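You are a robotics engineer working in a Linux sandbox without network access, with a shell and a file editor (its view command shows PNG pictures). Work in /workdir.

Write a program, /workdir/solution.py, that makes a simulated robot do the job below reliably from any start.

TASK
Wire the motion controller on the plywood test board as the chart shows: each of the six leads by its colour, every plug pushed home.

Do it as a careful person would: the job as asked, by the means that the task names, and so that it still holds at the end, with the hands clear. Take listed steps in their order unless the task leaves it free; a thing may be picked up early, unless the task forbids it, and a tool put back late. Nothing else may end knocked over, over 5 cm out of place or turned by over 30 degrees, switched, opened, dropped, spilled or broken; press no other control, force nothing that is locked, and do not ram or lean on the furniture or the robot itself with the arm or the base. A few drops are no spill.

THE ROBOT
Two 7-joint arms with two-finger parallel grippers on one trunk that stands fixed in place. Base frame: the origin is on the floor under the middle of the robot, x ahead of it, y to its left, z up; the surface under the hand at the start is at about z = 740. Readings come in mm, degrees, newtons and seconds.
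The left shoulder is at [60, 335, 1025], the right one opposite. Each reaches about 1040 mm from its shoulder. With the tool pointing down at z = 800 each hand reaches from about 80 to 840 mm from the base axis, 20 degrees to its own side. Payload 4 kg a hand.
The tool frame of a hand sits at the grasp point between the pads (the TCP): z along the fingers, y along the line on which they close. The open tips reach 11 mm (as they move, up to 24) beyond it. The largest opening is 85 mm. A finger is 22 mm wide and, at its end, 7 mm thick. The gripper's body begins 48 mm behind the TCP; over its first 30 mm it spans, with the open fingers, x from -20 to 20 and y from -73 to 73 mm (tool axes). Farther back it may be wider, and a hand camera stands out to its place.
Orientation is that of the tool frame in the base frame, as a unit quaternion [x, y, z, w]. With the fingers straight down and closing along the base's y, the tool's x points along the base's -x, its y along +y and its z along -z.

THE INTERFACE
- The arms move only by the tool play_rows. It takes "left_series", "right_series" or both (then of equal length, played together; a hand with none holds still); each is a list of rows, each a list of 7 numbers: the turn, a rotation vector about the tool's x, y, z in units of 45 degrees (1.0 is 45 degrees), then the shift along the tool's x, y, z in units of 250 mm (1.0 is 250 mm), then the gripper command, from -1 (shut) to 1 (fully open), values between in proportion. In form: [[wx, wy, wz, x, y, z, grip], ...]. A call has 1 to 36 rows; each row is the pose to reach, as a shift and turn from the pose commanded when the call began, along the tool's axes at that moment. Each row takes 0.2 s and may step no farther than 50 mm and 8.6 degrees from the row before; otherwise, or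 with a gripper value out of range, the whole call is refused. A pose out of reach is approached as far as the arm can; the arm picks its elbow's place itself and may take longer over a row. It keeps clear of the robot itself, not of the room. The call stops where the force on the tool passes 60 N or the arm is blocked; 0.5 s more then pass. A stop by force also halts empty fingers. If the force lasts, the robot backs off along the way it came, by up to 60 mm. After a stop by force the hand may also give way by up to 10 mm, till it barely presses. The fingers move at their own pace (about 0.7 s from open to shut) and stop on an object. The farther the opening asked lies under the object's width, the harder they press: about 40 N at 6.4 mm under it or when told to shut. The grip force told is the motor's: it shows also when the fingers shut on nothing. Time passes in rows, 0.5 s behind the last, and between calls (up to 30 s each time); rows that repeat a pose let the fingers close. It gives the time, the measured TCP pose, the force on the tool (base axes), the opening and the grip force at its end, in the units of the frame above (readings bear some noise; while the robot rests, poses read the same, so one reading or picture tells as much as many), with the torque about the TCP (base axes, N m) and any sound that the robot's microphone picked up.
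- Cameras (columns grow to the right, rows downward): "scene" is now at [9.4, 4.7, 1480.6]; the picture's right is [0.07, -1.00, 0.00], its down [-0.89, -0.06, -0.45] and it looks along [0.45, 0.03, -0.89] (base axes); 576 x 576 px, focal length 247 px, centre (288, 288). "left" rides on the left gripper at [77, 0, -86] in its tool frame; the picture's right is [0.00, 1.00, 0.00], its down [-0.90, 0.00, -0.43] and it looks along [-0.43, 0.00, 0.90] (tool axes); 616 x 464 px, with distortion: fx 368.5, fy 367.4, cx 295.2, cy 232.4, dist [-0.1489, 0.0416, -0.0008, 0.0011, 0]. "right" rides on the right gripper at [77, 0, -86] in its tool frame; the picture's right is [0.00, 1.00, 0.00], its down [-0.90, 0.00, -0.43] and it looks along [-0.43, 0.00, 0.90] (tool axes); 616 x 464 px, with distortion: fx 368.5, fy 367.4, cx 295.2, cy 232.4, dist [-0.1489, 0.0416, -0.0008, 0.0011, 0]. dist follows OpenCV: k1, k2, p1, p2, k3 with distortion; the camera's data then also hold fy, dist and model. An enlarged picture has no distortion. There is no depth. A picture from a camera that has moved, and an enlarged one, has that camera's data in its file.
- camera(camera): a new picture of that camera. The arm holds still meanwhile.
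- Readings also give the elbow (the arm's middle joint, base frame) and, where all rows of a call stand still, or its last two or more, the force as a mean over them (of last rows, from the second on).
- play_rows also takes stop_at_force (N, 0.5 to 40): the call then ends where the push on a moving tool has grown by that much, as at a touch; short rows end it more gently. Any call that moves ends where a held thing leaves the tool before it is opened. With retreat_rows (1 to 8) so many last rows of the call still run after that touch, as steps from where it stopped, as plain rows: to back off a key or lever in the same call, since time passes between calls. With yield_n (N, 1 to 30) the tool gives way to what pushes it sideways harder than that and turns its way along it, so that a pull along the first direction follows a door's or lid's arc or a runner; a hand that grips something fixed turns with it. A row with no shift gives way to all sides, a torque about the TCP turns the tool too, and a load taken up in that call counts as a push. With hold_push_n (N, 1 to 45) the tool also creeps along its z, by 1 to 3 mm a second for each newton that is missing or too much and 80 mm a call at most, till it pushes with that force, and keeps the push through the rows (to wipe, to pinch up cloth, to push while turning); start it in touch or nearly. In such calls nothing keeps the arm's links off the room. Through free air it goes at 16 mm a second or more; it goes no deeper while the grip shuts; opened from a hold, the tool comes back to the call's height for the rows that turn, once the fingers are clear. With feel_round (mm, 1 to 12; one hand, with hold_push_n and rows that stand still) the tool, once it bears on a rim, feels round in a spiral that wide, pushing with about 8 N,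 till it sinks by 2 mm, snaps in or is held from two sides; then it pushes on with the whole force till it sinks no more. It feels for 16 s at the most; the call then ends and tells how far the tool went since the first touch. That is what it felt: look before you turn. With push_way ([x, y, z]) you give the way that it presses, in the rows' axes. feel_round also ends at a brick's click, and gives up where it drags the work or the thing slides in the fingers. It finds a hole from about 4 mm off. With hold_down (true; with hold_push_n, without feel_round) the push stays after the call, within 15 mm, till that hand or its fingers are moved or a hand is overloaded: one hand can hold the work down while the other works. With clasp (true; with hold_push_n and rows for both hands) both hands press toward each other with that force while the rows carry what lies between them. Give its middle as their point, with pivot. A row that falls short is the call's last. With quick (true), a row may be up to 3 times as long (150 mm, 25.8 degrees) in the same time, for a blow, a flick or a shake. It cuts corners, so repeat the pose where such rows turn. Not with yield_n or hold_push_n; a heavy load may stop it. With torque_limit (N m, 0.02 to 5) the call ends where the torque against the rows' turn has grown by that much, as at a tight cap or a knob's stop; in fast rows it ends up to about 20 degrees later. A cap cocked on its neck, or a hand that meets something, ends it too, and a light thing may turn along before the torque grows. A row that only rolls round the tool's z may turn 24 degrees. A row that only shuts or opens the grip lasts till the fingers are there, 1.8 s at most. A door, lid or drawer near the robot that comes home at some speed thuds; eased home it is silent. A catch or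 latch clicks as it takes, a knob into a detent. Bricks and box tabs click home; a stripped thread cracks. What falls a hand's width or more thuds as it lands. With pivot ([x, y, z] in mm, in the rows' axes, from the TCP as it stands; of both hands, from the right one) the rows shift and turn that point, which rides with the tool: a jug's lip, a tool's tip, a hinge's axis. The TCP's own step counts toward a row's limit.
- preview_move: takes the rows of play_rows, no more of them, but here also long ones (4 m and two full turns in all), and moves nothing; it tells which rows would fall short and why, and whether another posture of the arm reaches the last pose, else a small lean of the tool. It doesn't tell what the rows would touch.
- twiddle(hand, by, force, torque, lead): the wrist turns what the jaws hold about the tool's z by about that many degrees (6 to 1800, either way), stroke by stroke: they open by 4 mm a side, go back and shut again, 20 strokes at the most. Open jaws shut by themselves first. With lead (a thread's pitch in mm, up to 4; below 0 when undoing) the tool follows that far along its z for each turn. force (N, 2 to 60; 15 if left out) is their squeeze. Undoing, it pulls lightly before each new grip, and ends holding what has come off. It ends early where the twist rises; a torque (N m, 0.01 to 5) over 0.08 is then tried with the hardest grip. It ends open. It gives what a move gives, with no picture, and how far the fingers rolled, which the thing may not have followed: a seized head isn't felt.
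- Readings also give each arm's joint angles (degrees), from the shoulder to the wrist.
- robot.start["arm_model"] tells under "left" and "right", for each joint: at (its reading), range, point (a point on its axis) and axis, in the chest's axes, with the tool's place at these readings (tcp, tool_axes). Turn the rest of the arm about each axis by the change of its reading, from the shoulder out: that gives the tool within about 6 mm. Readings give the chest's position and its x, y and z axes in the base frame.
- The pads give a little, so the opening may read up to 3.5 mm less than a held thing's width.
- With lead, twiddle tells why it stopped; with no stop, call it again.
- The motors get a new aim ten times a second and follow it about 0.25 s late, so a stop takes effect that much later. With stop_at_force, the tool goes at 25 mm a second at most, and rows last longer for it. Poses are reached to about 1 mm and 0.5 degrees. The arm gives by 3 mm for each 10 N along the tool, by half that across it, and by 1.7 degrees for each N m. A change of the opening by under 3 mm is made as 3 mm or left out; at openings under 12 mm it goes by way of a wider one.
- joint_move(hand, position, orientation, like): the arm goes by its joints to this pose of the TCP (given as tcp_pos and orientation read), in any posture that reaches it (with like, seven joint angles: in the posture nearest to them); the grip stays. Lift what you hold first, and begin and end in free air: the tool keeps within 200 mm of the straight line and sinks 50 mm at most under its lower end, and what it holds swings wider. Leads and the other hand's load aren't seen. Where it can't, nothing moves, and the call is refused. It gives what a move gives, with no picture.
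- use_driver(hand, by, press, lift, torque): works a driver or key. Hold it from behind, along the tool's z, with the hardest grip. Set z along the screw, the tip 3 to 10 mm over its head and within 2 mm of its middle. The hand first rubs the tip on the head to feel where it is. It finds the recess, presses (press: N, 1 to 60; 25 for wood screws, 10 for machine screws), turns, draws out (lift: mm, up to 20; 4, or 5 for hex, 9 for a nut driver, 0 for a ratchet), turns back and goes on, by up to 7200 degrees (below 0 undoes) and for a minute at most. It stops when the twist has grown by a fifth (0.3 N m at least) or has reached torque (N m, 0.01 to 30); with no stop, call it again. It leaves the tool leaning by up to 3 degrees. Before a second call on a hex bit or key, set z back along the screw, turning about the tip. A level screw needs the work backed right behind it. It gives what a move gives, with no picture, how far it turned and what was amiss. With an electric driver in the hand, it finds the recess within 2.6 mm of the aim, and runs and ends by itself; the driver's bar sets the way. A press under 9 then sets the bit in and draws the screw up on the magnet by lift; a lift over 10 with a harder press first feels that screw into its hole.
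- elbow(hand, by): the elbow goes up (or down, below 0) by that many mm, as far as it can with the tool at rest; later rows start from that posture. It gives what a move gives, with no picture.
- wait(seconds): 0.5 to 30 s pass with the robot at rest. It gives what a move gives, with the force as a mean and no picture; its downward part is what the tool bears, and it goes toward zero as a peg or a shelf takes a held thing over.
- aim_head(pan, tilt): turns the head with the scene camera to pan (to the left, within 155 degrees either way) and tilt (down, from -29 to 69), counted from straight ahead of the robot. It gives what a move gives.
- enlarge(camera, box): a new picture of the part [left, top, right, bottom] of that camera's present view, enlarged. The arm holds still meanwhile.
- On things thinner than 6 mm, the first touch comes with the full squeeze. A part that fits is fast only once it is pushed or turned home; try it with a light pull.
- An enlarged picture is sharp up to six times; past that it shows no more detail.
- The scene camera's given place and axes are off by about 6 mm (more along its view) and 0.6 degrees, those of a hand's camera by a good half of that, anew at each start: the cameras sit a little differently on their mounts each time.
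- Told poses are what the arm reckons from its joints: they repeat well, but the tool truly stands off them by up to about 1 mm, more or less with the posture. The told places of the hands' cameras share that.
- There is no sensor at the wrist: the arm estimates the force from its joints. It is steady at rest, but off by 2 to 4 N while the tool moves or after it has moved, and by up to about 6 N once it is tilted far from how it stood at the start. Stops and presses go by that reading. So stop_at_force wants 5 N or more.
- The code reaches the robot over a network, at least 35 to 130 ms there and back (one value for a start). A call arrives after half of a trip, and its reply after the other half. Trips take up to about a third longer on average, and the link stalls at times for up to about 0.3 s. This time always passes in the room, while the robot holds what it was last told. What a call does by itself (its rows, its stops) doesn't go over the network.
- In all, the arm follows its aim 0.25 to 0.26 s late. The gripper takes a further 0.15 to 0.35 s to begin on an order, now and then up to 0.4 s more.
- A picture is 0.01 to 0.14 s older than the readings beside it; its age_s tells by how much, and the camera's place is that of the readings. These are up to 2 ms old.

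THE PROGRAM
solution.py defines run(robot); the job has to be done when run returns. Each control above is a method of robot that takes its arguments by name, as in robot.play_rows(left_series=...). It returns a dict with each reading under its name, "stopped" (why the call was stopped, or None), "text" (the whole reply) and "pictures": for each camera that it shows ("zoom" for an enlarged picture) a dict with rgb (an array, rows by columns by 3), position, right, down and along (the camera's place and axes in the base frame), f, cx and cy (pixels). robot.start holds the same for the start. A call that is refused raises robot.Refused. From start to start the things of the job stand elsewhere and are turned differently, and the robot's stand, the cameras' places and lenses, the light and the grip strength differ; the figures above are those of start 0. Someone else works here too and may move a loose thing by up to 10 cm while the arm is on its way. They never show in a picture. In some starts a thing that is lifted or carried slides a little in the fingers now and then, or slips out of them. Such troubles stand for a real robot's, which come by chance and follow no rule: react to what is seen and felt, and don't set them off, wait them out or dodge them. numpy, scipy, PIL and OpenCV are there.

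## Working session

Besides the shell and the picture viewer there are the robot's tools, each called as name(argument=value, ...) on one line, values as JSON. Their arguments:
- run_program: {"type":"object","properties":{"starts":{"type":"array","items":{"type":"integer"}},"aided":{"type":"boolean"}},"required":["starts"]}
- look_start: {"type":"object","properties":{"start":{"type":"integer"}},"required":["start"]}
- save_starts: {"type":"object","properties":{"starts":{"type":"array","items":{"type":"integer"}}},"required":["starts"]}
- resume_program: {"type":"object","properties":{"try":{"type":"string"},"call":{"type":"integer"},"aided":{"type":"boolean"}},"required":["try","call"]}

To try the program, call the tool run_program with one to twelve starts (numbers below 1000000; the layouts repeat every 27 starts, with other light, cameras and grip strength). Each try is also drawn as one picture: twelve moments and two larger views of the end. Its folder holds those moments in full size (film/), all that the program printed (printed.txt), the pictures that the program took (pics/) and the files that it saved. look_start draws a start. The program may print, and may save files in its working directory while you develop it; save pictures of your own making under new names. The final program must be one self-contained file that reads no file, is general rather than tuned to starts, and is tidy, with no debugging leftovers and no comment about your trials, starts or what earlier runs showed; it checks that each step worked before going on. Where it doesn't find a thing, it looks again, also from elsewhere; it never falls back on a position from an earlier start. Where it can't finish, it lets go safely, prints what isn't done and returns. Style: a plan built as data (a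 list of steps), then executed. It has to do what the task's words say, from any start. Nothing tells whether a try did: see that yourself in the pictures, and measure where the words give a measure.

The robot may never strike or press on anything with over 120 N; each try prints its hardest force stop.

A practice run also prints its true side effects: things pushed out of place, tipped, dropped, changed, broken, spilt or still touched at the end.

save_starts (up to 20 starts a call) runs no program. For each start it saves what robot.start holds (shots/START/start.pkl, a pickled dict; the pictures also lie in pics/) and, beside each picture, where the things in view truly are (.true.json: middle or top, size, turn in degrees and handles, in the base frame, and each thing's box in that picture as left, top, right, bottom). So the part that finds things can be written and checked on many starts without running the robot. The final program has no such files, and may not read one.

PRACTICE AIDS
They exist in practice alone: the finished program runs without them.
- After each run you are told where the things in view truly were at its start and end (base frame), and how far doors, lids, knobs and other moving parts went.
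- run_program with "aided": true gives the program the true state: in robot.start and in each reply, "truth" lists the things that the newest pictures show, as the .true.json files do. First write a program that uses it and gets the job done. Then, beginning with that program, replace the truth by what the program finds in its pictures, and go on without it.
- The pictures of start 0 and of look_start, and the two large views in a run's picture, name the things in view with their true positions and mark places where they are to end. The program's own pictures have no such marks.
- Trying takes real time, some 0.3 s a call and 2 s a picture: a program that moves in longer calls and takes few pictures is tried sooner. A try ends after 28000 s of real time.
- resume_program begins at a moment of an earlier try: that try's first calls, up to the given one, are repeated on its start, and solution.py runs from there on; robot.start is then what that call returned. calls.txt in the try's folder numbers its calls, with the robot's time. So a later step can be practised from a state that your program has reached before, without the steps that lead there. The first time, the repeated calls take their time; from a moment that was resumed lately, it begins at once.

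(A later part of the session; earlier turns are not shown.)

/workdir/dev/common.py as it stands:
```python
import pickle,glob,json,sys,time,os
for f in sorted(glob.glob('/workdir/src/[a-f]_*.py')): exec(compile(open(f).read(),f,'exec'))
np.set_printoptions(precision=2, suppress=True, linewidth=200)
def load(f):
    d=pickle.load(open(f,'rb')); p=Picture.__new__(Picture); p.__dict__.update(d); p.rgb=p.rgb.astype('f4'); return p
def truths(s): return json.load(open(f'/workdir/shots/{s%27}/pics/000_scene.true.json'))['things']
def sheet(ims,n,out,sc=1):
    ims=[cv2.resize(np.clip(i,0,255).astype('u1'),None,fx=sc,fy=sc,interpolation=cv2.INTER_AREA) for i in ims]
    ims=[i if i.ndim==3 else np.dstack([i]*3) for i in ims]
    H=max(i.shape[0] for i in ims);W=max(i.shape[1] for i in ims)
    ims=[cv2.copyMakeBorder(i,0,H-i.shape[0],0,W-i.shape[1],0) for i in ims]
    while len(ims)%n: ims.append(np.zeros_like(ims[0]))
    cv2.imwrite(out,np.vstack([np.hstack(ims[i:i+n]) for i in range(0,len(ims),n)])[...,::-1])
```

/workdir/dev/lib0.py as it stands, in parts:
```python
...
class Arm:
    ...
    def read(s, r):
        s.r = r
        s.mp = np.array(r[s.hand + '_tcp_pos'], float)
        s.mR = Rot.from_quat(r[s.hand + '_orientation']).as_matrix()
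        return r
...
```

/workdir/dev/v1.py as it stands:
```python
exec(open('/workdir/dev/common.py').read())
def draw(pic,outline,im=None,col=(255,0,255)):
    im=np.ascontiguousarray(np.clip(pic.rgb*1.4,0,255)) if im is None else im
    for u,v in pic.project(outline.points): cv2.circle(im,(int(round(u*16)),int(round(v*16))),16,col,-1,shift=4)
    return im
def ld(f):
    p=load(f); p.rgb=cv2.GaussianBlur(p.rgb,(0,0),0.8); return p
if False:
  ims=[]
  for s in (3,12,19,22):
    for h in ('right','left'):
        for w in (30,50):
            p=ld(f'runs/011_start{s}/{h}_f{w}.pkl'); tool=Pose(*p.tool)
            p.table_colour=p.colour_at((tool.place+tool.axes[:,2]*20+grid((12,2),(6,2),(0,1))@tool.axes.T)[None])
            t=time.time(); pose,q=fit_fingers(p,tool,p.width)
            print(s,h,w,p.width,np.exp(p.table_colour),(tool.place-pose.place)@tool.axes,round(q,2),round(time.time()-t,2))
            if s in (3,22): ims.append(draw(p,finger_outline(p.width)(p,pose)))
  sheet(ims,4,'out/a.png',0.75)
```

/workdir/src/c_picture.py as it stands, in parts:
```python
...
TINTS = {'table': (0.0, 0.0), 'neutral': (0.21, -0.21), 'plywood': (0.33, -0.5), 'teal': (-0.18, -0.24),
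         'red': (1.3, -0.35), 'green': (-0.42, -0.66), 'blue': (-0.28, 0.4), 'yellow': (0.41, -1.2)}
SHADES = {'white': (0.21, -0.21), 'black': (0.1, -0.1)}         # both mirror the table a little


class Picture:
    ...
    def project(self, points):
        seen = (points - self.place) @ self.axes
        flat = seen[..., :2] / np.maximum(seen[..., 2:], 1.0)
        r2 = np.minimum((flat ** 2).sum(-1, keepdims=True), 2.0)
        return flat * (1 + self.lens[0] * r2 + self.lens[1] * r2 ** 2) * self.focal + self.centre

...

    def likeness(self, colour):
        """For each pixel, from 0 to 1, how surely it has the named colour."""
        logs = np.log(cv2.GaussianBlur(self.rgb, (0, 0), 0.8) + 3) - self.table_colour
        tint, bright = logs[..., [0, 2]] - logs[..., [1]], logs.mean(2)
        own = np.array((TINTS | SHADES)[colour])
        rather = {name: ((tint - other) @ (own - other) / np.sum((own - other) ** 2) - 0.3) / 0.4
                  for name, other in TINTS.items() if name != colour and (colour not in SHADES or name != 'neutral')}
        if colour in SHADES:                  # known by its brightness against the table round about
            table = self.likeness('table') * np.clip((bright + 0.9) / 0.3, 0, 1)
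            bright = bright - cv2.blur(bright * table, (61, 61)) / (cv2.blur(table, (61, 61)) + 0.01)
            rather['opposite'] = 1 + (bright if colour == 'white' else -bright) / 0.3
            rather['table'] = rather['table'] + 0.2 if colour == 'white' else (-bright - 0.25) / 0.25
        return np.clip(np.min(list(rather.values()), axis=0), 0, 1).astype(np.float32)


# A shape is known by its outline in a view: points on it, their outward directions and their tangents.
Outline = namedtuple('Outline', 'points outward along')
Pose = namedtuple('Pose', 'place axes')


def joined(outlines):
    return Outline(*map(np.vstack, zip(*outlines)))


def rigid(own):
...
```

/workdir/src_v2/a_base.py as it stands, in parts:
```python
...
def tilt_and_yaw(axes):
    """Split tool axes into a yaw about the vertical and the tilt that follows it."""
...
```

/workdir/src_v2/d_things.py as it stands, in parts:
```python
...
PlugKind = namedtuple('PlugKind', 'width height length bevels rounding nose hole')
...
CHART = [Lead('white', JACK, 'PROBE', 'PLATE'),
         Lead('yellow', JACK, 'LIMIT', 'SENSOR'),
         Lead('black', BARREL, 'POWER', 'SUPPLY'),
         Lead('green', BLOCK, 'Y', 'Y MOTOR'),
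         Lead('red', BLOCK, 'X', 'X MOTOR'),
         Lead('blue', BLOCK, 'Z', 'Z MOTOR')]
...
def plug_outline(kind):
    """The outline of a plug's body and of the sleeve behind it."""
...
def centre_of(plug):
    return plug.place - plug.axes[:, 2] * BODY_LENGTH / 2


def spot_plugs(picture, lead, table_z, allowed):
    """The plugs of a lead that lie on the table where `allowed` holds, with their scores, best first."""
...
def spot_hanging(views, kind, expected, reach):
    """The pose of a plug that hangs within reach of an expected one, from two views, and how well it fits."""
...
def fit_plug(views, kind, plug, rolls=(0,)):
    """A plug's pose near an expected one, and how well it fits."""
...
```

View /workdir/out/a.png

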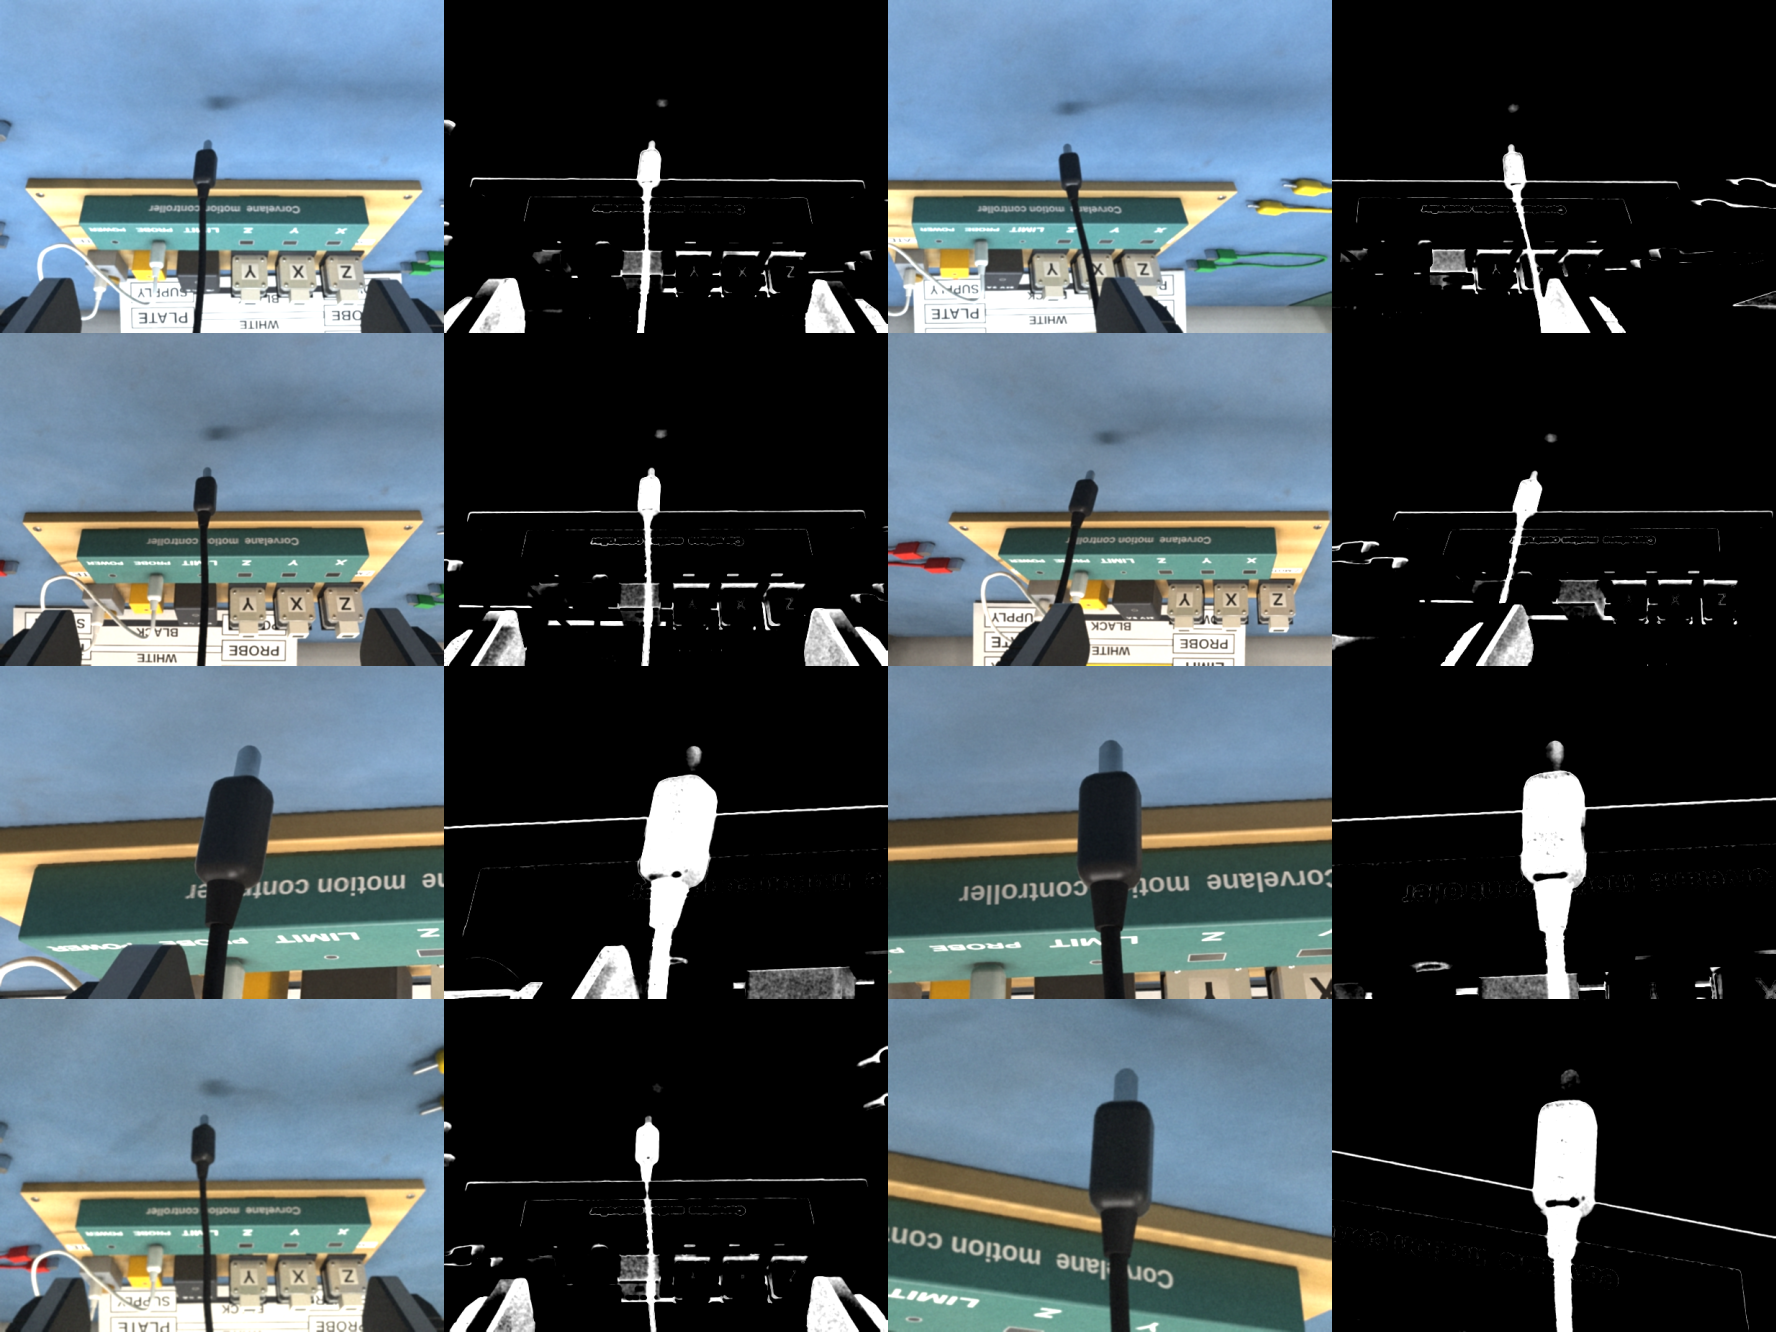

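```bash
cd /workdir && cat > dev/y2.py <<'EOF'
exec(open('dev/v1.py').read())
for f in sorted(glob.glob('runs/015_*/f*_plug.pkl')):
    d=pickle.load(open(f,'rb'))
    if d['colour'] not in ('black','white'): continue
    pics=[load(glob.glob(os.path.dirname(f)+f'/p{n:03d}_*.pkl')[0]) for n in d['pics']]
    views=[(p,p.likeness(d['colour'])) for p in pics]
    kind=PlugKind(*d['kind']); e=Pose(*d['expected'])
    if d['args']: r,q=spot_hanging(views,kind,e,*d['args'])
    else: r,q=fit_plug(views,kind,e)
    t,y=tilt_and_yaw(r.axes)
    print(f[5:],d['colour'],len(pics),'old q %.2f new %.2f'%(d['q'],q),'d',r.place-d['result'][0],'tilt',t[:2],'yaw %.0f'%y)
EOF
cat > dev/y3.py <<'EOF'
exec(open('dev/v1.py').read())
ims=[]
for f in sorted(glob.glob('runs/01[45]_*/p*.pkl')):
    d=pickle.load(open(f,'rb'))
    if not d['tag'].startswith(('find_lead','best_grasp')): continue
    if d['tag'].startswith('best') and not ('black' in d['tag'] or 'white' in d['tag']): continue
    p=load(f)
    out=[]
    for lead in CHART:
        if lead.colour in ('black','white') and (lead.colour in d['tag'] or 'scene' in f):
            r=spot_plugs(p,lead,740,lambda pts: np.ones(pts.shape[:-1],bool))
            out.append((lead.colour,[(round(float(s),2),np.round(centre_of(q)[:2]).astype(int).tolist()) for s,q in r]))
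    print(f[5:],d['tag'],out)
EOF
(python3 dev/y2.py > out/y2.txt &  python3 dev/y3.py > out/y3.txt; wait); cat out/y2.txt; cut -c1-220 out/y3.txt
```

```text
015_start12/f010_plug.pkl white 2 old q 1.00 new 1.00 d [-0.03  0.03 -0.02] tilt [-3.57  1.48] yaw 97
015_start12/f012_plug.pkl white 4 old q 0.94 new 0.92 d [ 0.    0.05 -0.07] tilt [-2.49  1.75] yaw 95
015_start12/f018_plug.pkl white 2 old q 1.00 new 1.00 d [ 0.46  0.21 -0.31] tilt [ 9.92 -0.83] yaw -170
015_start12/f020_plug.pkl white 4 old q 0.79 new 0.81 d [-0.01  0.   -0.  ] tilt [9.52 0.33] yaw -176
015_start12/f036_plug.pkl black 2 old q 0.46 new 0.92 d [-2.27 -0.17 -0.58] tilt [ 2.75 -1.51] yaw -172
015_start12/f039_plug.pkl black 2 old q 0.39 new 0.98 d [  57.12    0.58 -113.53] tilt [ 1.86 -2.3 ] yaw -140
015_start19/f012_plug.pkl white 2 old q 1.00 new 0.99 d [-0.01  0.19  0.08] tilt [-1.11  1.34] yaw 99
015_start19/f014_plug.pkl white 4 old q 0.95 new 0.95 d [ 0.03 -0.03  0.08] tilt [-1.56  1.54] yaw 102
015_start19/f020_plug.pkl white 2 old q 0.97 new 0.99 d [ 0.01 -0.12 -0.39] tilt [5.02 3.4 ] yaw 172
015_start19/f022_plug.pkl white 4 old q 0.89 new 0.91 d [ 0.05 -0.03  0.01] tilt [4.87 1.91] yaw -179
015_start19/f038_plug.pkl black 2 old q 0.76 new 0.87 d [-0.75  0.22  0.13] tilt [ 1.66 -2.15] yaw 134
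015_start19/f040_plug.pkl black 4 old q 0.51 new 0.84 d [-0.    0.2   0.29] tilt [ 2.21 -1.6 ] yaw -175
015_start19/f043_plug.pkl black 2 old q 0.73 new 0.90 d [-0.73  0.37 -0.14] tilt [ 2.26 -1.85] yaw -171
015_start19/f045_plug.pkl black 4 old q 0.36 new 0.84 d [-0.16  0.03 -0.6 ] tilt [ 2.77 -0.76] yaw -166
015_start19/f048_plug.pkl black 2 old q 0.74 new 0.90 d [-3.45  1.85  0.45] tilt [ 3.02 -1.86] yaw -157
015_start19/f050_plug.pkl black 4 old q 0.45 new 0.84 d [-0.41  0.27 -0.17] tilt [ 3.38 -0.73] yaw 135
015_start19/f053_plug.pkl black 2 old q 0.68 new 0.89 d [-1.63  0.57 -0.28] tilt [3.3  0.11] yaw -139
015_start19/f055_plug.pkl black 4 old q 0.40 new 0.84 d [ 0.07 -0.09 -0.53] tilt [ 3.14 -0.84] yaw -164
015_start19/f058_plug.pkl black 2 old q 0.69 new 0.90 d [-0.   -0.15 -0.15] tilt [ 3.19 -0.28] yaw -138
015_start19/f060_plug.pkl black 4 old q 0.45 new 0.84 d [ 0.01  0.02 -0.22] tilt [ 3.02 -1.11] yaw -167
015_start9/f012_plug.pkl white 2 old q 1.00 new 1.00 d [0.01 0.01 0.  ] tilt [-1.92  1.21] yaw 98
015_start9/f014_plug.pkl white 4 old q 0.97 new 0.96 d [-0.01  0.09 -0.03] tilt [-2.18  1.33] yaw 102
015_start9/f020_plug.pkl white 2 old q 1.00 new 0.99 d [-0.31  0.27  0.36] tilt [9.76 3.44] yaw -160
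015_start9/f022_plug.pkl white 4 old q 0.88 new 0.89 d [ 0.05  0.03 -0.01] tilt [9.46 1.44] yaw -176
015_start9/f042_plug.pkl black 2 old q 0.88 new 0.93 d [-1.69  0.58 -0.09] tilt [1.8  1.66] yaw -158
015_start9/f044_plug.pkl black 4 old q 0.43 new 0.46 d [-2.18 -0.17  0.63] tilt [1.45 4.18] yaw -151
015_start9/f047_plug.pkl black 2 old q 0.88 new 0.92 d [ 0.16  0.01 -0.18] tilt [1.41 2.11] yaw -164
015_start9/f049_plug.pkl black 4 old q 0.52 new 0.76 d [ 0.41  0.27 -0.27] tilt [1.16 2.69] yaw -155
015_start9/f052_plug.pkl black 2 old q 0.90 new 0.97 d [ 0.49  0.01 -0.74] tilt [1.45 3.84] yaw 147
015_start9/f054_plug.pkl black 4 old q 0.63 new 0.69 d [-0.67 -0.12 -0.02] tilt [2.61 2.68] yaw -164
015_start9/f060_plug.pkl black 2 old q 1.00 new 1.00 d [ 0.01 -0.04 -0.08] tilt [10.51  2.28] yaw 99
015_start9/f063_plug.pkl black 2 old q 1.00 new 0.99 d [ 0.13 -0.13 -0.15] tilt [6.61 7.41] yaw 144
015_start9/f065_plug.pkl black 4 old q 0.81 new 0.94 d [ 0.02 -0.21 -0.09] tilt [7.04 7.22] yaw 48
015_start9/f069_plug.pkl black 2 old q 0.99 new 1.00 d [ 0.21 -0.23 -0.32] tilt [3.54 9.36] yaw 146
015_start9/f071_plug.pkl black 4 old q 0.78 new 0.96 d [ 0.04 -0.26 -0.2 ] tilt [3.92 9.33] yaw 67
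015_start9/f075_plug.pkl black 2 old q 1.00 new 0.99 d [-0.53  0.25  0.7 ] tilt [8.52 7.16] yaw 105
015_start9/f077_plug.pkl black 4 old q 0.80 new 0.88 d [ 0.01 -0.59 -0.16] tilt [7.28 6.46] yaw 35
014_start12/p005_scene.pkl find_lead white [('white', []), ('black', [(0.85, [706, 411]), (0.85, [668, 423])])]
014_start12/p006_scene.pkl find_lead white [('white', [(0.92, [784, -111]), (0.91, [826, -117])]), ('black', [])]
014_start12/p007_right.pkl best_grasp right white [('white', [(0.96, [810, -112]), (0.96, [770, -106])])]
014_start19/p005_scene.pkl find_lead white [('white', []), ('black', [(0.88, [650, 262]), (0.87, [610, 254])])]
014_start19/p006_scene.pkl find_lead white [('white', [(0.91, [692, -309]), (0.87, [729, -315])]), ('black', [])]
014_start19/p007_right.pkl best_grasp right white [('white', [(0.89, [711, -309]), (0.89, [674, -302])])]
014_start22/p005_scene.pkl find_lead white [('white', []), ('black', [(0.88, [657, 400]), (0.84, [686, 390])])]
014_start22/p006_scene.pkl find_lead white [('white', [(0.93, [766, -124]), (0.82, [783, -144])]), ('black', [])]
014_start22/p007_right.pkl best_grasp right white [('white', [(0.92, [753, -112]), (0.85, [765, -132])])]
014_start22/p025_scene.pkl find_lead white [('white', [(0.92, [405, 183])]), ('black', [(0.88, [657, 400]), (0.86, [686, 390])])]
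014_start22/p026_left.pkl best_grasp left white [('white', [(0.87, [394, 195])])]
014_start22/p042_scene.pkl find_lead green [('white', []), ('black', [(0.88, [657, 400]), (0.84, [686, 390])])]
014_start3/p005_scene.pkl find_lead white [('white', []), ('black', [(0.85, [651, 196]), (0.84, [609, 195])])]
014_start3/p006_scene.pkl find_lead white [('white', [(0.94, [700, -318]), (0.92, [741, -309])]), ('black', [])]
014_start3/p007_right.pkl best_grasp right white [('white', [(0.85, [717, -292]), (0.79, [678, -302])])]
014_start3/p043_left.pkl best_grasp left black [('black', [(0.71, [634, 196]), (0.7, [596, 212])])]
014_start3/p052_left.pkl best_grasp left black [('black', [(0.8, [346, -146]), (0.78, [414, 16])])]
014_start3/p058_right.pkl best_grasp right black [('black', [])]
014_start3/p062_left.pkl best_grasp left black [('black', [(0.74, [354, 50]), (0.71, [348, -116])])]
014_start3/p066_left.pkl best_grasp left black [('black', [(0.61, [334, 81]), (0.61, [408, 130])])]
014_start3/p071_right.pkl best_grasp right black [('black', [])]
014_start3/p075_left.pkl best_grasp left black [('black', [(0.93, [436, 30]), (0.83, [351, -115])])]
014_start5/p005_scene.pkl find_lead white [('white', []), ('black', [(0.89, [626, 340]), (0.85, [588, 333])])]
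014_start5/p006_scene.pkl find_lead white [('white', [(0.94, [699, -164]), (0.84, [657, -150])]), ('black', [])]
014_start5/p007_right.pkl best_grasp right white [('white', [(0.96, [714, -165]), (0.86, [670, -152])])]
014_start5/p018_scene.pkl find_lead white [('white', [(0.94, [408, 172])]), ('black', [(0.89, [626, 340]), (0.85, [588, 333])])]
014_start5/p019_left.pkl best_grasp left white [('white', [(0.99, [316, 72]), (0.84, [412, 178])])]
014_start5/p020_scene.pkl find_lead white [('white', [(0.95, [400, 166])]), ('black', [(0.89, [626, 340]), (0.85, [588, 333])])]
014_start5/p021_left.pkl best_grasp left white [('white', [(0.91, [408, 171])])]
014_start5/p028_scene.pkl find_lead white [('white', []), ('black', [(0.89, [626, 340]), (0.85, [588, 333])])]
014_start5/p029_scene.pkl find_lead white [('white', [(0.89, [446, -123]), (0.78, [346, -138])]), ('black', [])]
014_start5/p030_right.pkl best_grasp right white [('white', [(0.74, [351, -140])])]
014_start5/p031_scene.pkl find_lead white [('white', []), ('black', [(0.89, [626, 340]), (0.86, [588, 333])])]
014_start5/p032_scene.pkl find_lead white [('white', [(0.89, [446, -123]), (0.79, [346, -140])]), ('black', [])]
014_start5/p033_right.pkl best_grasp right white [('white', [(0.66, [351, -142])])]
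014_start5/p034_scene.pkl find_lead white [('white', []), ('black', [(0.89, [626, 340]), (0.85, [588, 333])])]
014_start5/p035_scene.pkl find_lead white [('white', [(0.89, [446, -123]), (0.78, [346, -142])]), ('black', [])]
014_start5/p036_right.pkl best_grasp right white [('white', [(0.72, [352, -142])])]
014_start5/p037_right.pkl best_grasp right white [('white', [(0.88, [354, -144]), (0.75, [453, -122])])]
014_start5/p038_right.pkl best_grasp right white [('white', [(0.8, [352, -142])])]
014_start5/p039_right.pkl best_grasp right white [('white', [(0.68, [352, -142])])]
014_start5/p040_scene.pkl find_lead white [('white', []), ('black', [(0.89, [626, 340]), (0.85, [588, 333])])]
014_start5/p041_scene.pkl find_lead white [('white', [(0.89, [446, -123]), (0.84, [348, -141])]), ('black', [])]
014_start5/p042_right.pkl best_grasp right white [('white', [(0.86, [352, -142])])]
014_start5/p043_scene.pkl find_lead yellow [('white', []), ('black', [(0.89, [626, 340]), (0.85, [588, 333])])]
014_start5/p059_scene.pkl find_lead yellow [('white', []), ('black', [(0.89, [626, 340]), (0.84, [588, 333])])]
014_start5/p063_scene.pkl find_lead yellow [('white', []), ('black', [(0.89, [626, 340]), (0.85, [588, 333])])]
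014_start5/p068_scene.pkl find_lead yellow [('white', []), ('black', [(0.89, [626, 340]), (0.85, [588, 333])])]
014_start5/p072_scene.pkl find_lead yellow [('white', []), ('black', [(0.89, [626, 340]), (0.86, [588, 333])])]
014_start5/p077_scene.pkl find_lead yellow [('white', []), ('black', [(0.89, [626, 340]), (0.86, [588, 333])])]
014_start5/p082_scene.pkl find_lead yellow [('white', []), ('black', [(0.89, [626, 340]), (0.85, [588, 333])])]
014_start5/p089_scene.pkl find_lead black [('white', []), ('black', [(0.89, [626, 340]), (0.86, [588, 333])])]
014_start5/p090_left.pkl best_grasp left black [('black', [(0.9, [638, 351]), (0.79, [558, 252])])]
014_start5/p105_scene.pkl find_lead black [('white', []), ('black', [(0.61, [381, 104])])]
014_start5/p106_left.pkl best_grasp left black [('black', [(0.79, [394, 102]), (0.72, [336, -60])])]
014_start5/p109_scene.pkl find_lead black [('white', []), ('black', [(0.8, [330, 170])])]
014_start5/p110_left.pkl best_grasp left black [('black', [(0.67, [333, 230]), (0.66, [346, 160])])]
014_start5/p114_scene.pkl find_lead black [('white', []), ('black', [(0.71, [394, 180])])]
014_start5/p115_left.pkl best_grasp left black [('black', [(0.66, [386, 242]), (0.61, [339, 198])])]
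014_start5/p117_scene.pkl find_lead black [('white', []), ('black', [(0.69, [400, 207])])]
014_start5/p118_left.pkl best_grasp left black [('black', [(0.9, [406, 213]), (0.67, [416, 200])])]
014_start5/p121_scene.pkl find_lead black [('white', []), ('black', [(0.61, [328, 176])])]
014_start5/p122_left.pkl best_grasp left black [('black', [(0.88, [333, 182]), (0.8, [243, 170])])]
014_start5/p128_scene.pkl find_lead black [('white', []), ('black', [(0.78, [465, 159])])]
014_start5/p129_left.pkl best_grasp left black [('black', [(0.89, [408, 48]), (0.7, [466, 164])])]
014_start5/p130_left.pkl best_grasp left black [('black', [(0.75, [334, 12]), (0.71, [408, -30])])]
014_start5/p134_scene.pkl find_lead green [('white', []), ('black', [(0.77, [400, 170])])]
014_start9/p005_scene.pkl find_lead white [('white', []), ('black', [(0.88, [606, 438]), (0.8, [628, 424])])]
014_start9/p006_scene.pkl find_lead white [('white', [(0.95, [636, -194]), (0.68, [650, -44])]), ('black', [])]
014_start9/p007_right.pkl best_grasp right white [('white', [(0.79, [616, -183]), (0.72, [662, -180])])]
014_start9/p022_scene.pkl find_lead white [('white', [(0.87, [348, 210])]), ('black', [(0.87, [606, 438]), (0.83, [628, 423])])]
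014_start9/p023_left.pkl best_grasp left white [('white', [(0.84, [332, 207])])]
014_start9/p026_scene.pkl find_lead white [('white', [(0.91, [360, 219])]), ('black', [(0.87, [606, 438]), (0.82, [628, 423])])]
014_start9/p027_left.pkl best_grasp left white [('white', [(0.7, [344, 214])])]
014_start9/p028_scene.pkl find_lead white [('white', [(0.92, [358, 219])]), ('black', [(0.87, [606, 438]), (0.82, [628, 423])])]
014_start9/p029_left.pkl best_grasp left white [('white', [(0.69, [342, 214])])]
014_start9/p030_scene.pkl find_lead white [('white', [(0.92, [357, 219])]), ('black', [(0.87, [606, 438]), (0.82, [628, 423])])]
014_start9/p031_left.pkl best_grasp left white [('white', [(0.63, [338, 212])])]
014_start9/p032_scene.pkl find_lead white [('white', [(0.93, [356, 219])]), ('black', [(0.87, [606, 438]), (0.82, [628, 423])])]
014_start9/p033_left.pkl best_grasp left white [('white', [(0.62, [338, 212])])]
014_start9/p034_scene.pkl find_lead white [('white', [(0.94, [354, 219])]), ('black', [(0.87, [606, 438]), (0.82, [628, 423])])]
014_start9/p035_left.pkl best_grasp left white [('white', [(0.75, [338, 216])])]
014_start9/p036_scene.pkl find_lead yellow [('white', [(0.93, [354, 220])]), ('black', [(0.87, [606, 438]), (0.82, [628, 423])])]
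015_start1/p005_scene.pkl find_lead yellow [('white', []), ('black', [(0.86, [676, 291]), (0.83, [634, 288])])]
015_start12/p005_scene.pkl find_lead white [('white', []), ('black', [(0.84, [706, 412]), (0.84, [668, 423])])]
015_start12/p006_scene.pkl find_lead white [('white', [(0.93, [784, -111]), (0.91, [825, -117])]), ('black', [])]
015_start12/p007_right.pkl best_grasp right white [('white', [(0.97, [812, -112]), (0.96, [772, -105])])]
015_start12/p031_left.pkl best_grasp left black [('black', [(0.84, [696, 404])])]
015_start19/p005_scene.pkl find_lead white [('white', []), ('black', [(0.91, [650, 262]), (0.88, [610, 254])])]
015_start19/p006_scene.pkl find_lead white [('white', [(0.91, [692, -308]), (0.88, [729, -315])]), ('black', [])]
015_start19/p007_right.pkl best_grasp right white [('white', [(0.95, [675, -300]), (0.9, [712, -308])])]
015_start19/p033_left.pkl best_grasp left black [('black', [(0.78, [603, 258]), (0.68, [642, 267])])]
015_start2/p005_scene.pkl find_lead yellow [('white', []), ('black', [(0.81, [580, 388]), (0.8, [618, 404])])]
015_start22/p005_scene.pkl find_lead yellow [('white', []), ('black', [(0.87, [657, 400]), (0.85, [686, 390])])]
015_start3/p005_scene.pkl find_lead yellow [('white', []), ('black', [(0.86, [609, 195]), (0.83, [651, 196])])]
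015_start5/p005_scene.pkl find_lead yellow [('white', []), ('black', [(0.91, [588, 332]), (0.91, [626, 340])])]
015_start9/p005_scene.pkl find_lead white [('white', []), ('black', [(0.88, [606, 438]), (0.85, [628, 423])])]
015_start9/p006_scene.pkl find_lead white [('white', [(0.95, [636, -194]), (0.71, [650, -44])]), ('black', [])]
015_start9/p007_right.pkl best_grasp right white [('white', [(0.95, [618, -186]), (0.84, [602, -273])])]
015_start9/p033_left.pkl best_grasp left black [('black', [(0.85, [688, 435]), (0.84, [627, 520])])]
015_start9/p037_left.pkl best_grasp left black [('black', [(0.84, [626, 524]), (0.81, [690, 438])])]
```

```bash
cd /workdir && cat > dev/y4.py <<'EOF'
exec(open('dev/v1.py').read())
ims=[]
for f in sys.argv[2:]:
    p=load(f); lead=[l for l in CHART if l.colour==sys.argv[1]][0]
    like=p.likeness(lead.colour); im=np.ascontiguousarray(np.clip(p.rgb*1.5,0,255))
    for s,q in spot_plugs(p,lead,740,lambda pts: np.ones(pts.shape[:-1],bool)):
        draw(p,plug_outline(lead.kind)(p,q),im); cv2.putText(im,'%.2f'%s,tuple(int(v)+12 for v in p.project(q.place)),0,0.6,(255,255,0),2)
    ims+= [im, like*255]
sheet(ims,4,'out/a.png',0.72)
EOF
python3 dev/y4.py black runs/014_start3/p043_left.pkl runs/014_start5/p090_left.pkl runs/015_start12/p031_left.pkl runs/015_start19/p033_left.pkl runs/015_start9/p033_left.pkl runs/014_start3/p052_left.pkl
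```

```text
(no output)
```

View /workdir/out/a.png

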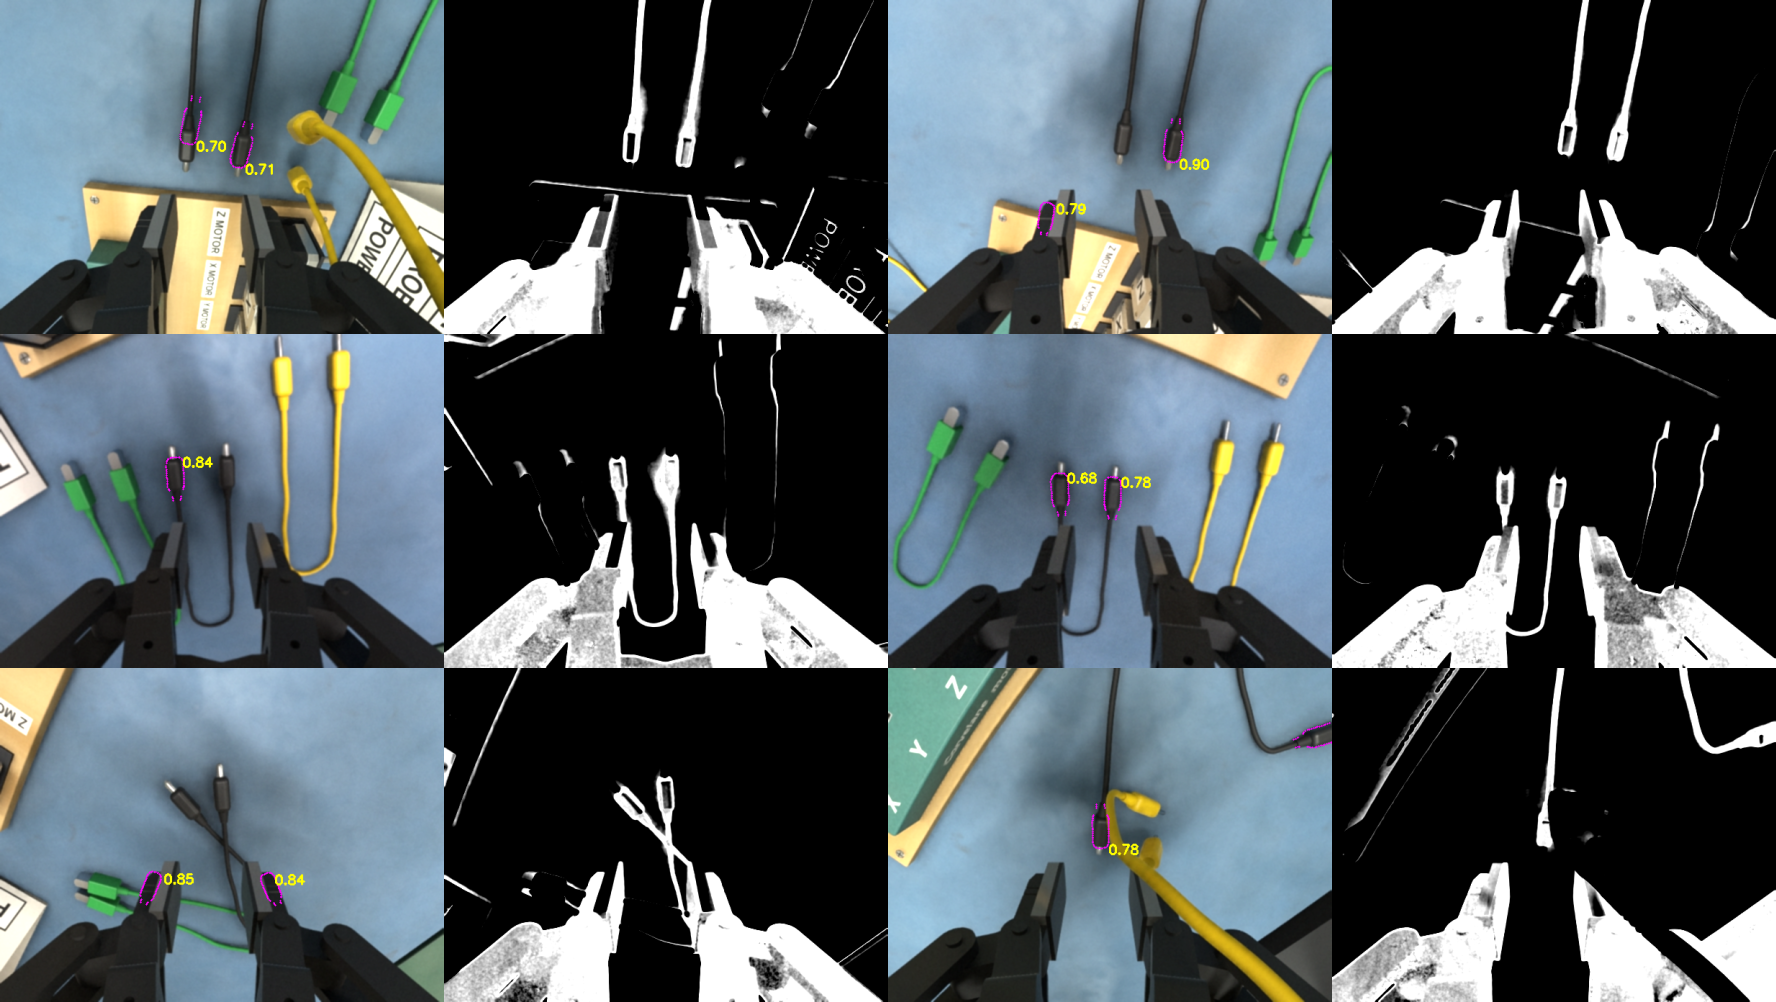

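```bash
cd /workdir && python3 - <<'EOF'
s=open('src/c_picture.py').read()
old=s[s.index("    def likeness(self, colour):"):s.index("# A shape is known")]
new='''    def likeness(self, colour):
        """For each pixel, from 0 to 1, how surely it has the named colour."""
        logs = np.log(cv2.GaussianBlur(self.rgb, (0, 0), 0.8) + 3) - self.table_colour
        tint, bright = logs[..., [0, 2]] - logs[..., [1]], logs.mean(2)

        def likelier(own, other):
            step = np.subtract(own, other)
            return ((tint - other) @ step / (step @ step) - 0.3) / 0.4

        name = 'neutral' if colour in ('white', 'black') else colour
        tests = {other: likelier(TINTS[name], TINTS[other]) for other in TINTS if other != name}
        if name != colour:                    # told apart by the brightness of the table round about
            table = self.likeness('table') * np.clip((bright + 0.9) / 0.3, 0, 1)
            bright = bright - cv2.blur(bright * table, (61, 61)) / (cv2.blur(table, (61, 61)) + 0.01)
            tests['opposite'] = 1 + (bright if colour == 'white' else -bright) / 0.3
        if colour == 'white':                 # both mirror the table with their flanks
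            tests['table'] += 0.2
        elif colour == 'black':
            tests['table'] = np.maximum(tests['table'], (-bright - 0.4) / 0.3)
            tests.update({other: likelier(np.divide(TINTS[name], 2), TINTS[other]) for other in ('teal', 'blue')})
        return np.clip(np.min(list(tests.values()), axis=0), 0, 1).astype(np.float32)


'''
s=s.replace(old,new).replace("""SHADES = {'white': (0.21, -0.21), 'black': (0.1, -0.1)}         # both mirror the table a little
""","")
open('src/c_picture.py','w').write(s)
EOF
sed -i 's/spot_plugs(p,lead,740,lambda pts: np.ones(pts.shape\[:-1\],bool))/spot_plugs(p,lead,740,lambda pts: p.project(pts)[...,1] < (p.project(p.tool[0]+p.tool[1]@[11,0,FINGER_TIP])[1]-2 if hasattr(p,"tool") else 1e9))/' dev/y3.py dev/y4.py
python3 dev/y4.py black runs/014_start3/p043_left.pkl runs/014_start5/p090_left.pkl runs/015_start12/p031_left.pkl runs/015_start19/p033_left.pkl runs/015_start9/p033_left.pkl runs/014_start3/p052_left.pkl runs/015_start19/p040_right.pkl runs/015_start12/p035_right.pkl
(python3 dev/y2.py > out/y2.txt &  python3 dev/y3.py > out/y3.txt; wait); grep black out/y2.txt | awk '{printf "%s ", $8}'; echo; grep "best_grasp.*black\|find_lead black" out/y3.txt | cut -c1-200; grep "p005_scene" out/y3.txt | cut -c1-200
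```

```text
0.94 0.97 0.91 0.89 0.92 0.88 0.93 0.77 0.93 0.86 0.96 0.92 0.90 0.46 0.94 0.85 0.96 0.71 1.00 1.00 0.94 1.00 0.86 1.00 0.90 
014_start3/p043_left.pkl best_grasp left black [('black', [(0.93, [594, 198]), (0.91, [634, 196])])]
014_start3/p052_left.pkl best_grasp left black [('black', [(0.84, [346, -147]), (0.79, [414, 16])])]
014_start3/p058_right.pkl best_grasp right black [('black', [(0.89, [346, -142])])]
014_start3/p062_left.pkl best_grasp left black [('black', [(0.99, [430, 39]), (0.71, [346, -117])])]
014_start3/p066_left.pkl best_grasp left black [('black', [(0.98, [410, 70])])]
014_start3/p071_right.pkl best_grasp right black [('black', [])]
014_start3/p075_left.pkl best_grasp left black [('black', [(0.96, [436, 30]), (0.85, [351, -116])])]
014_start5/p089_scene.pkl find_lead black [('white', []), ('black', [(0.91, [588, 332]), (0.89, [627, 339])])]
014_start5/p090_left.pkl best_grasp left black [('black', [(0.91, [638, 352]), (0.91, [598, 345])])]
014_start5/p105_scene.pkl find_lead black [('white', []), ('black', [(0.91, [381, 104])])]
014_start5/p106_left.pkl best_grasp left black [('black', [(0.94, [388, 110]), (0.75, [336, -60])])]
014_start5/p109_scene.pkl find_lead black [('white', []), ('black', [(0.84, [330, 170])])]
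014_start5/p110_left.pkl best_grasp left black [('black', [(0.95, [336, 176])])]
014_start5/p114_scene.pkl find_lead black [('white', []), ('black', [(0.63, [394, 180])])]
014_start5/p115_left.pkl best_grasp left black [('black', [(0.95, [400, 186])])]
014_start5/p117_scene.pkl find_lead black [('white', []), ('black', [(0.74, [400, 206])])]
014_start5/p118_left.pkl best_grasp left black [('black', [(0.96, [406, 213])])]
014_start5/p121_scene.pkl find_lead black [('white', []), ('black', [(0.74, [327, 176])])]
014_start5/p122_left.pkl best_grasp left black [('black', [(0.99, [333, 182])])]
014_start5/p128_scene.pkl find_lead black [('white', []), ('black', [(0.92, [460, 158])])]
014_start5/p129_left.pkl best_grasp left black [('black', [(0.81, [466, 164])])]
014_start5/p130_left.pkl best_grasp left black [('black', [(0.87, [405, 50])])]
015_start12/p031_left.pkl best_grasp left black [('black', [(0.97, [696, 404]), (0.7, [658, 414])])]
015_start19/p033_left.pkl best_grasp left black [('black', [(0.91, [642, 266]), (0.81, [603, 258])])]
015_start9/p033_left.pkl best_grasp left black [('black', [(0.96, [608, 418]), (0.92, [586, 435])])]
015_start9/p037_left.pkl best_grasp left black [('black', [(0.97, [606, 417]), (0.93, [584, 436])])]
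014_start12/p005_scene.pkl find_lead white [('white', []), ('black', [(0.91, [668, 422]), (0.9, [706, 411])])]
014_start19/p005_scene.pkl find_lead white [('white', []), ('black', [(0.91, [650, 262]), (0.9, [610, 254])])]
014_start22/p005_scene.pkl find_lead white [('white', []), ('black', [(0.91, [657, 400]), (0.9, [686, 388])])]
014_start3/p005_scene.pkl find_lead white [('white', []), ('black', [(0.84, [651, 195]), (0.83, [610, 195])])]
014_start5/p005_scene.pkl find_lead white [('white', []), ('black', [(0.91, [588, 332]), (0.89, [626, 339])])]
014_start9/p005_scene.pkl find_lead white [('white', []), ('black', [(0.92, [606, 438]), (0.87, [627, 422])])]
015_start1/p005_scene.pkl find_lead yellow [('white', []), ('black', [(0.91, [636, 288]), (0.91, [676, 291])])]
015_start12/p005_scene.pkl find_lead white [('white', []), ('black', [(0.9, [668, 422]), (0.89, [706, 411])])]
015_start19/p005_scene.pkl find_lead white [('white', []), ('black', [(0.92, [650, 262]), (0.89, [610, 254])])]
015_start2/p005_scene.pkl find_lead yellow [('white', []), ('black', [(0.89, [582, 388]), (0.88, [620, 404])])]
015_start22/p005_scene.pkl find_lead yellow [('white', []), ('black', [(0.89, [657, 400]), (0.88, [686, 390])])]
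015_start3/p005_scene.pkl find_lead yellow [('white', []), ('black', [(0.84, [651, 195]), (0.81, [610, 195])])]
015_start5/p005_scene.pkl find_lead yellow [('white', []), ('black', [(0.91, [588, 332]), (0.89, [627, 339])])]
015_start9/p005_scene.pkl find_lead white [('white', []), ('black', [(0.9, [606, 438]), (0.86, [627, 420])])]
```

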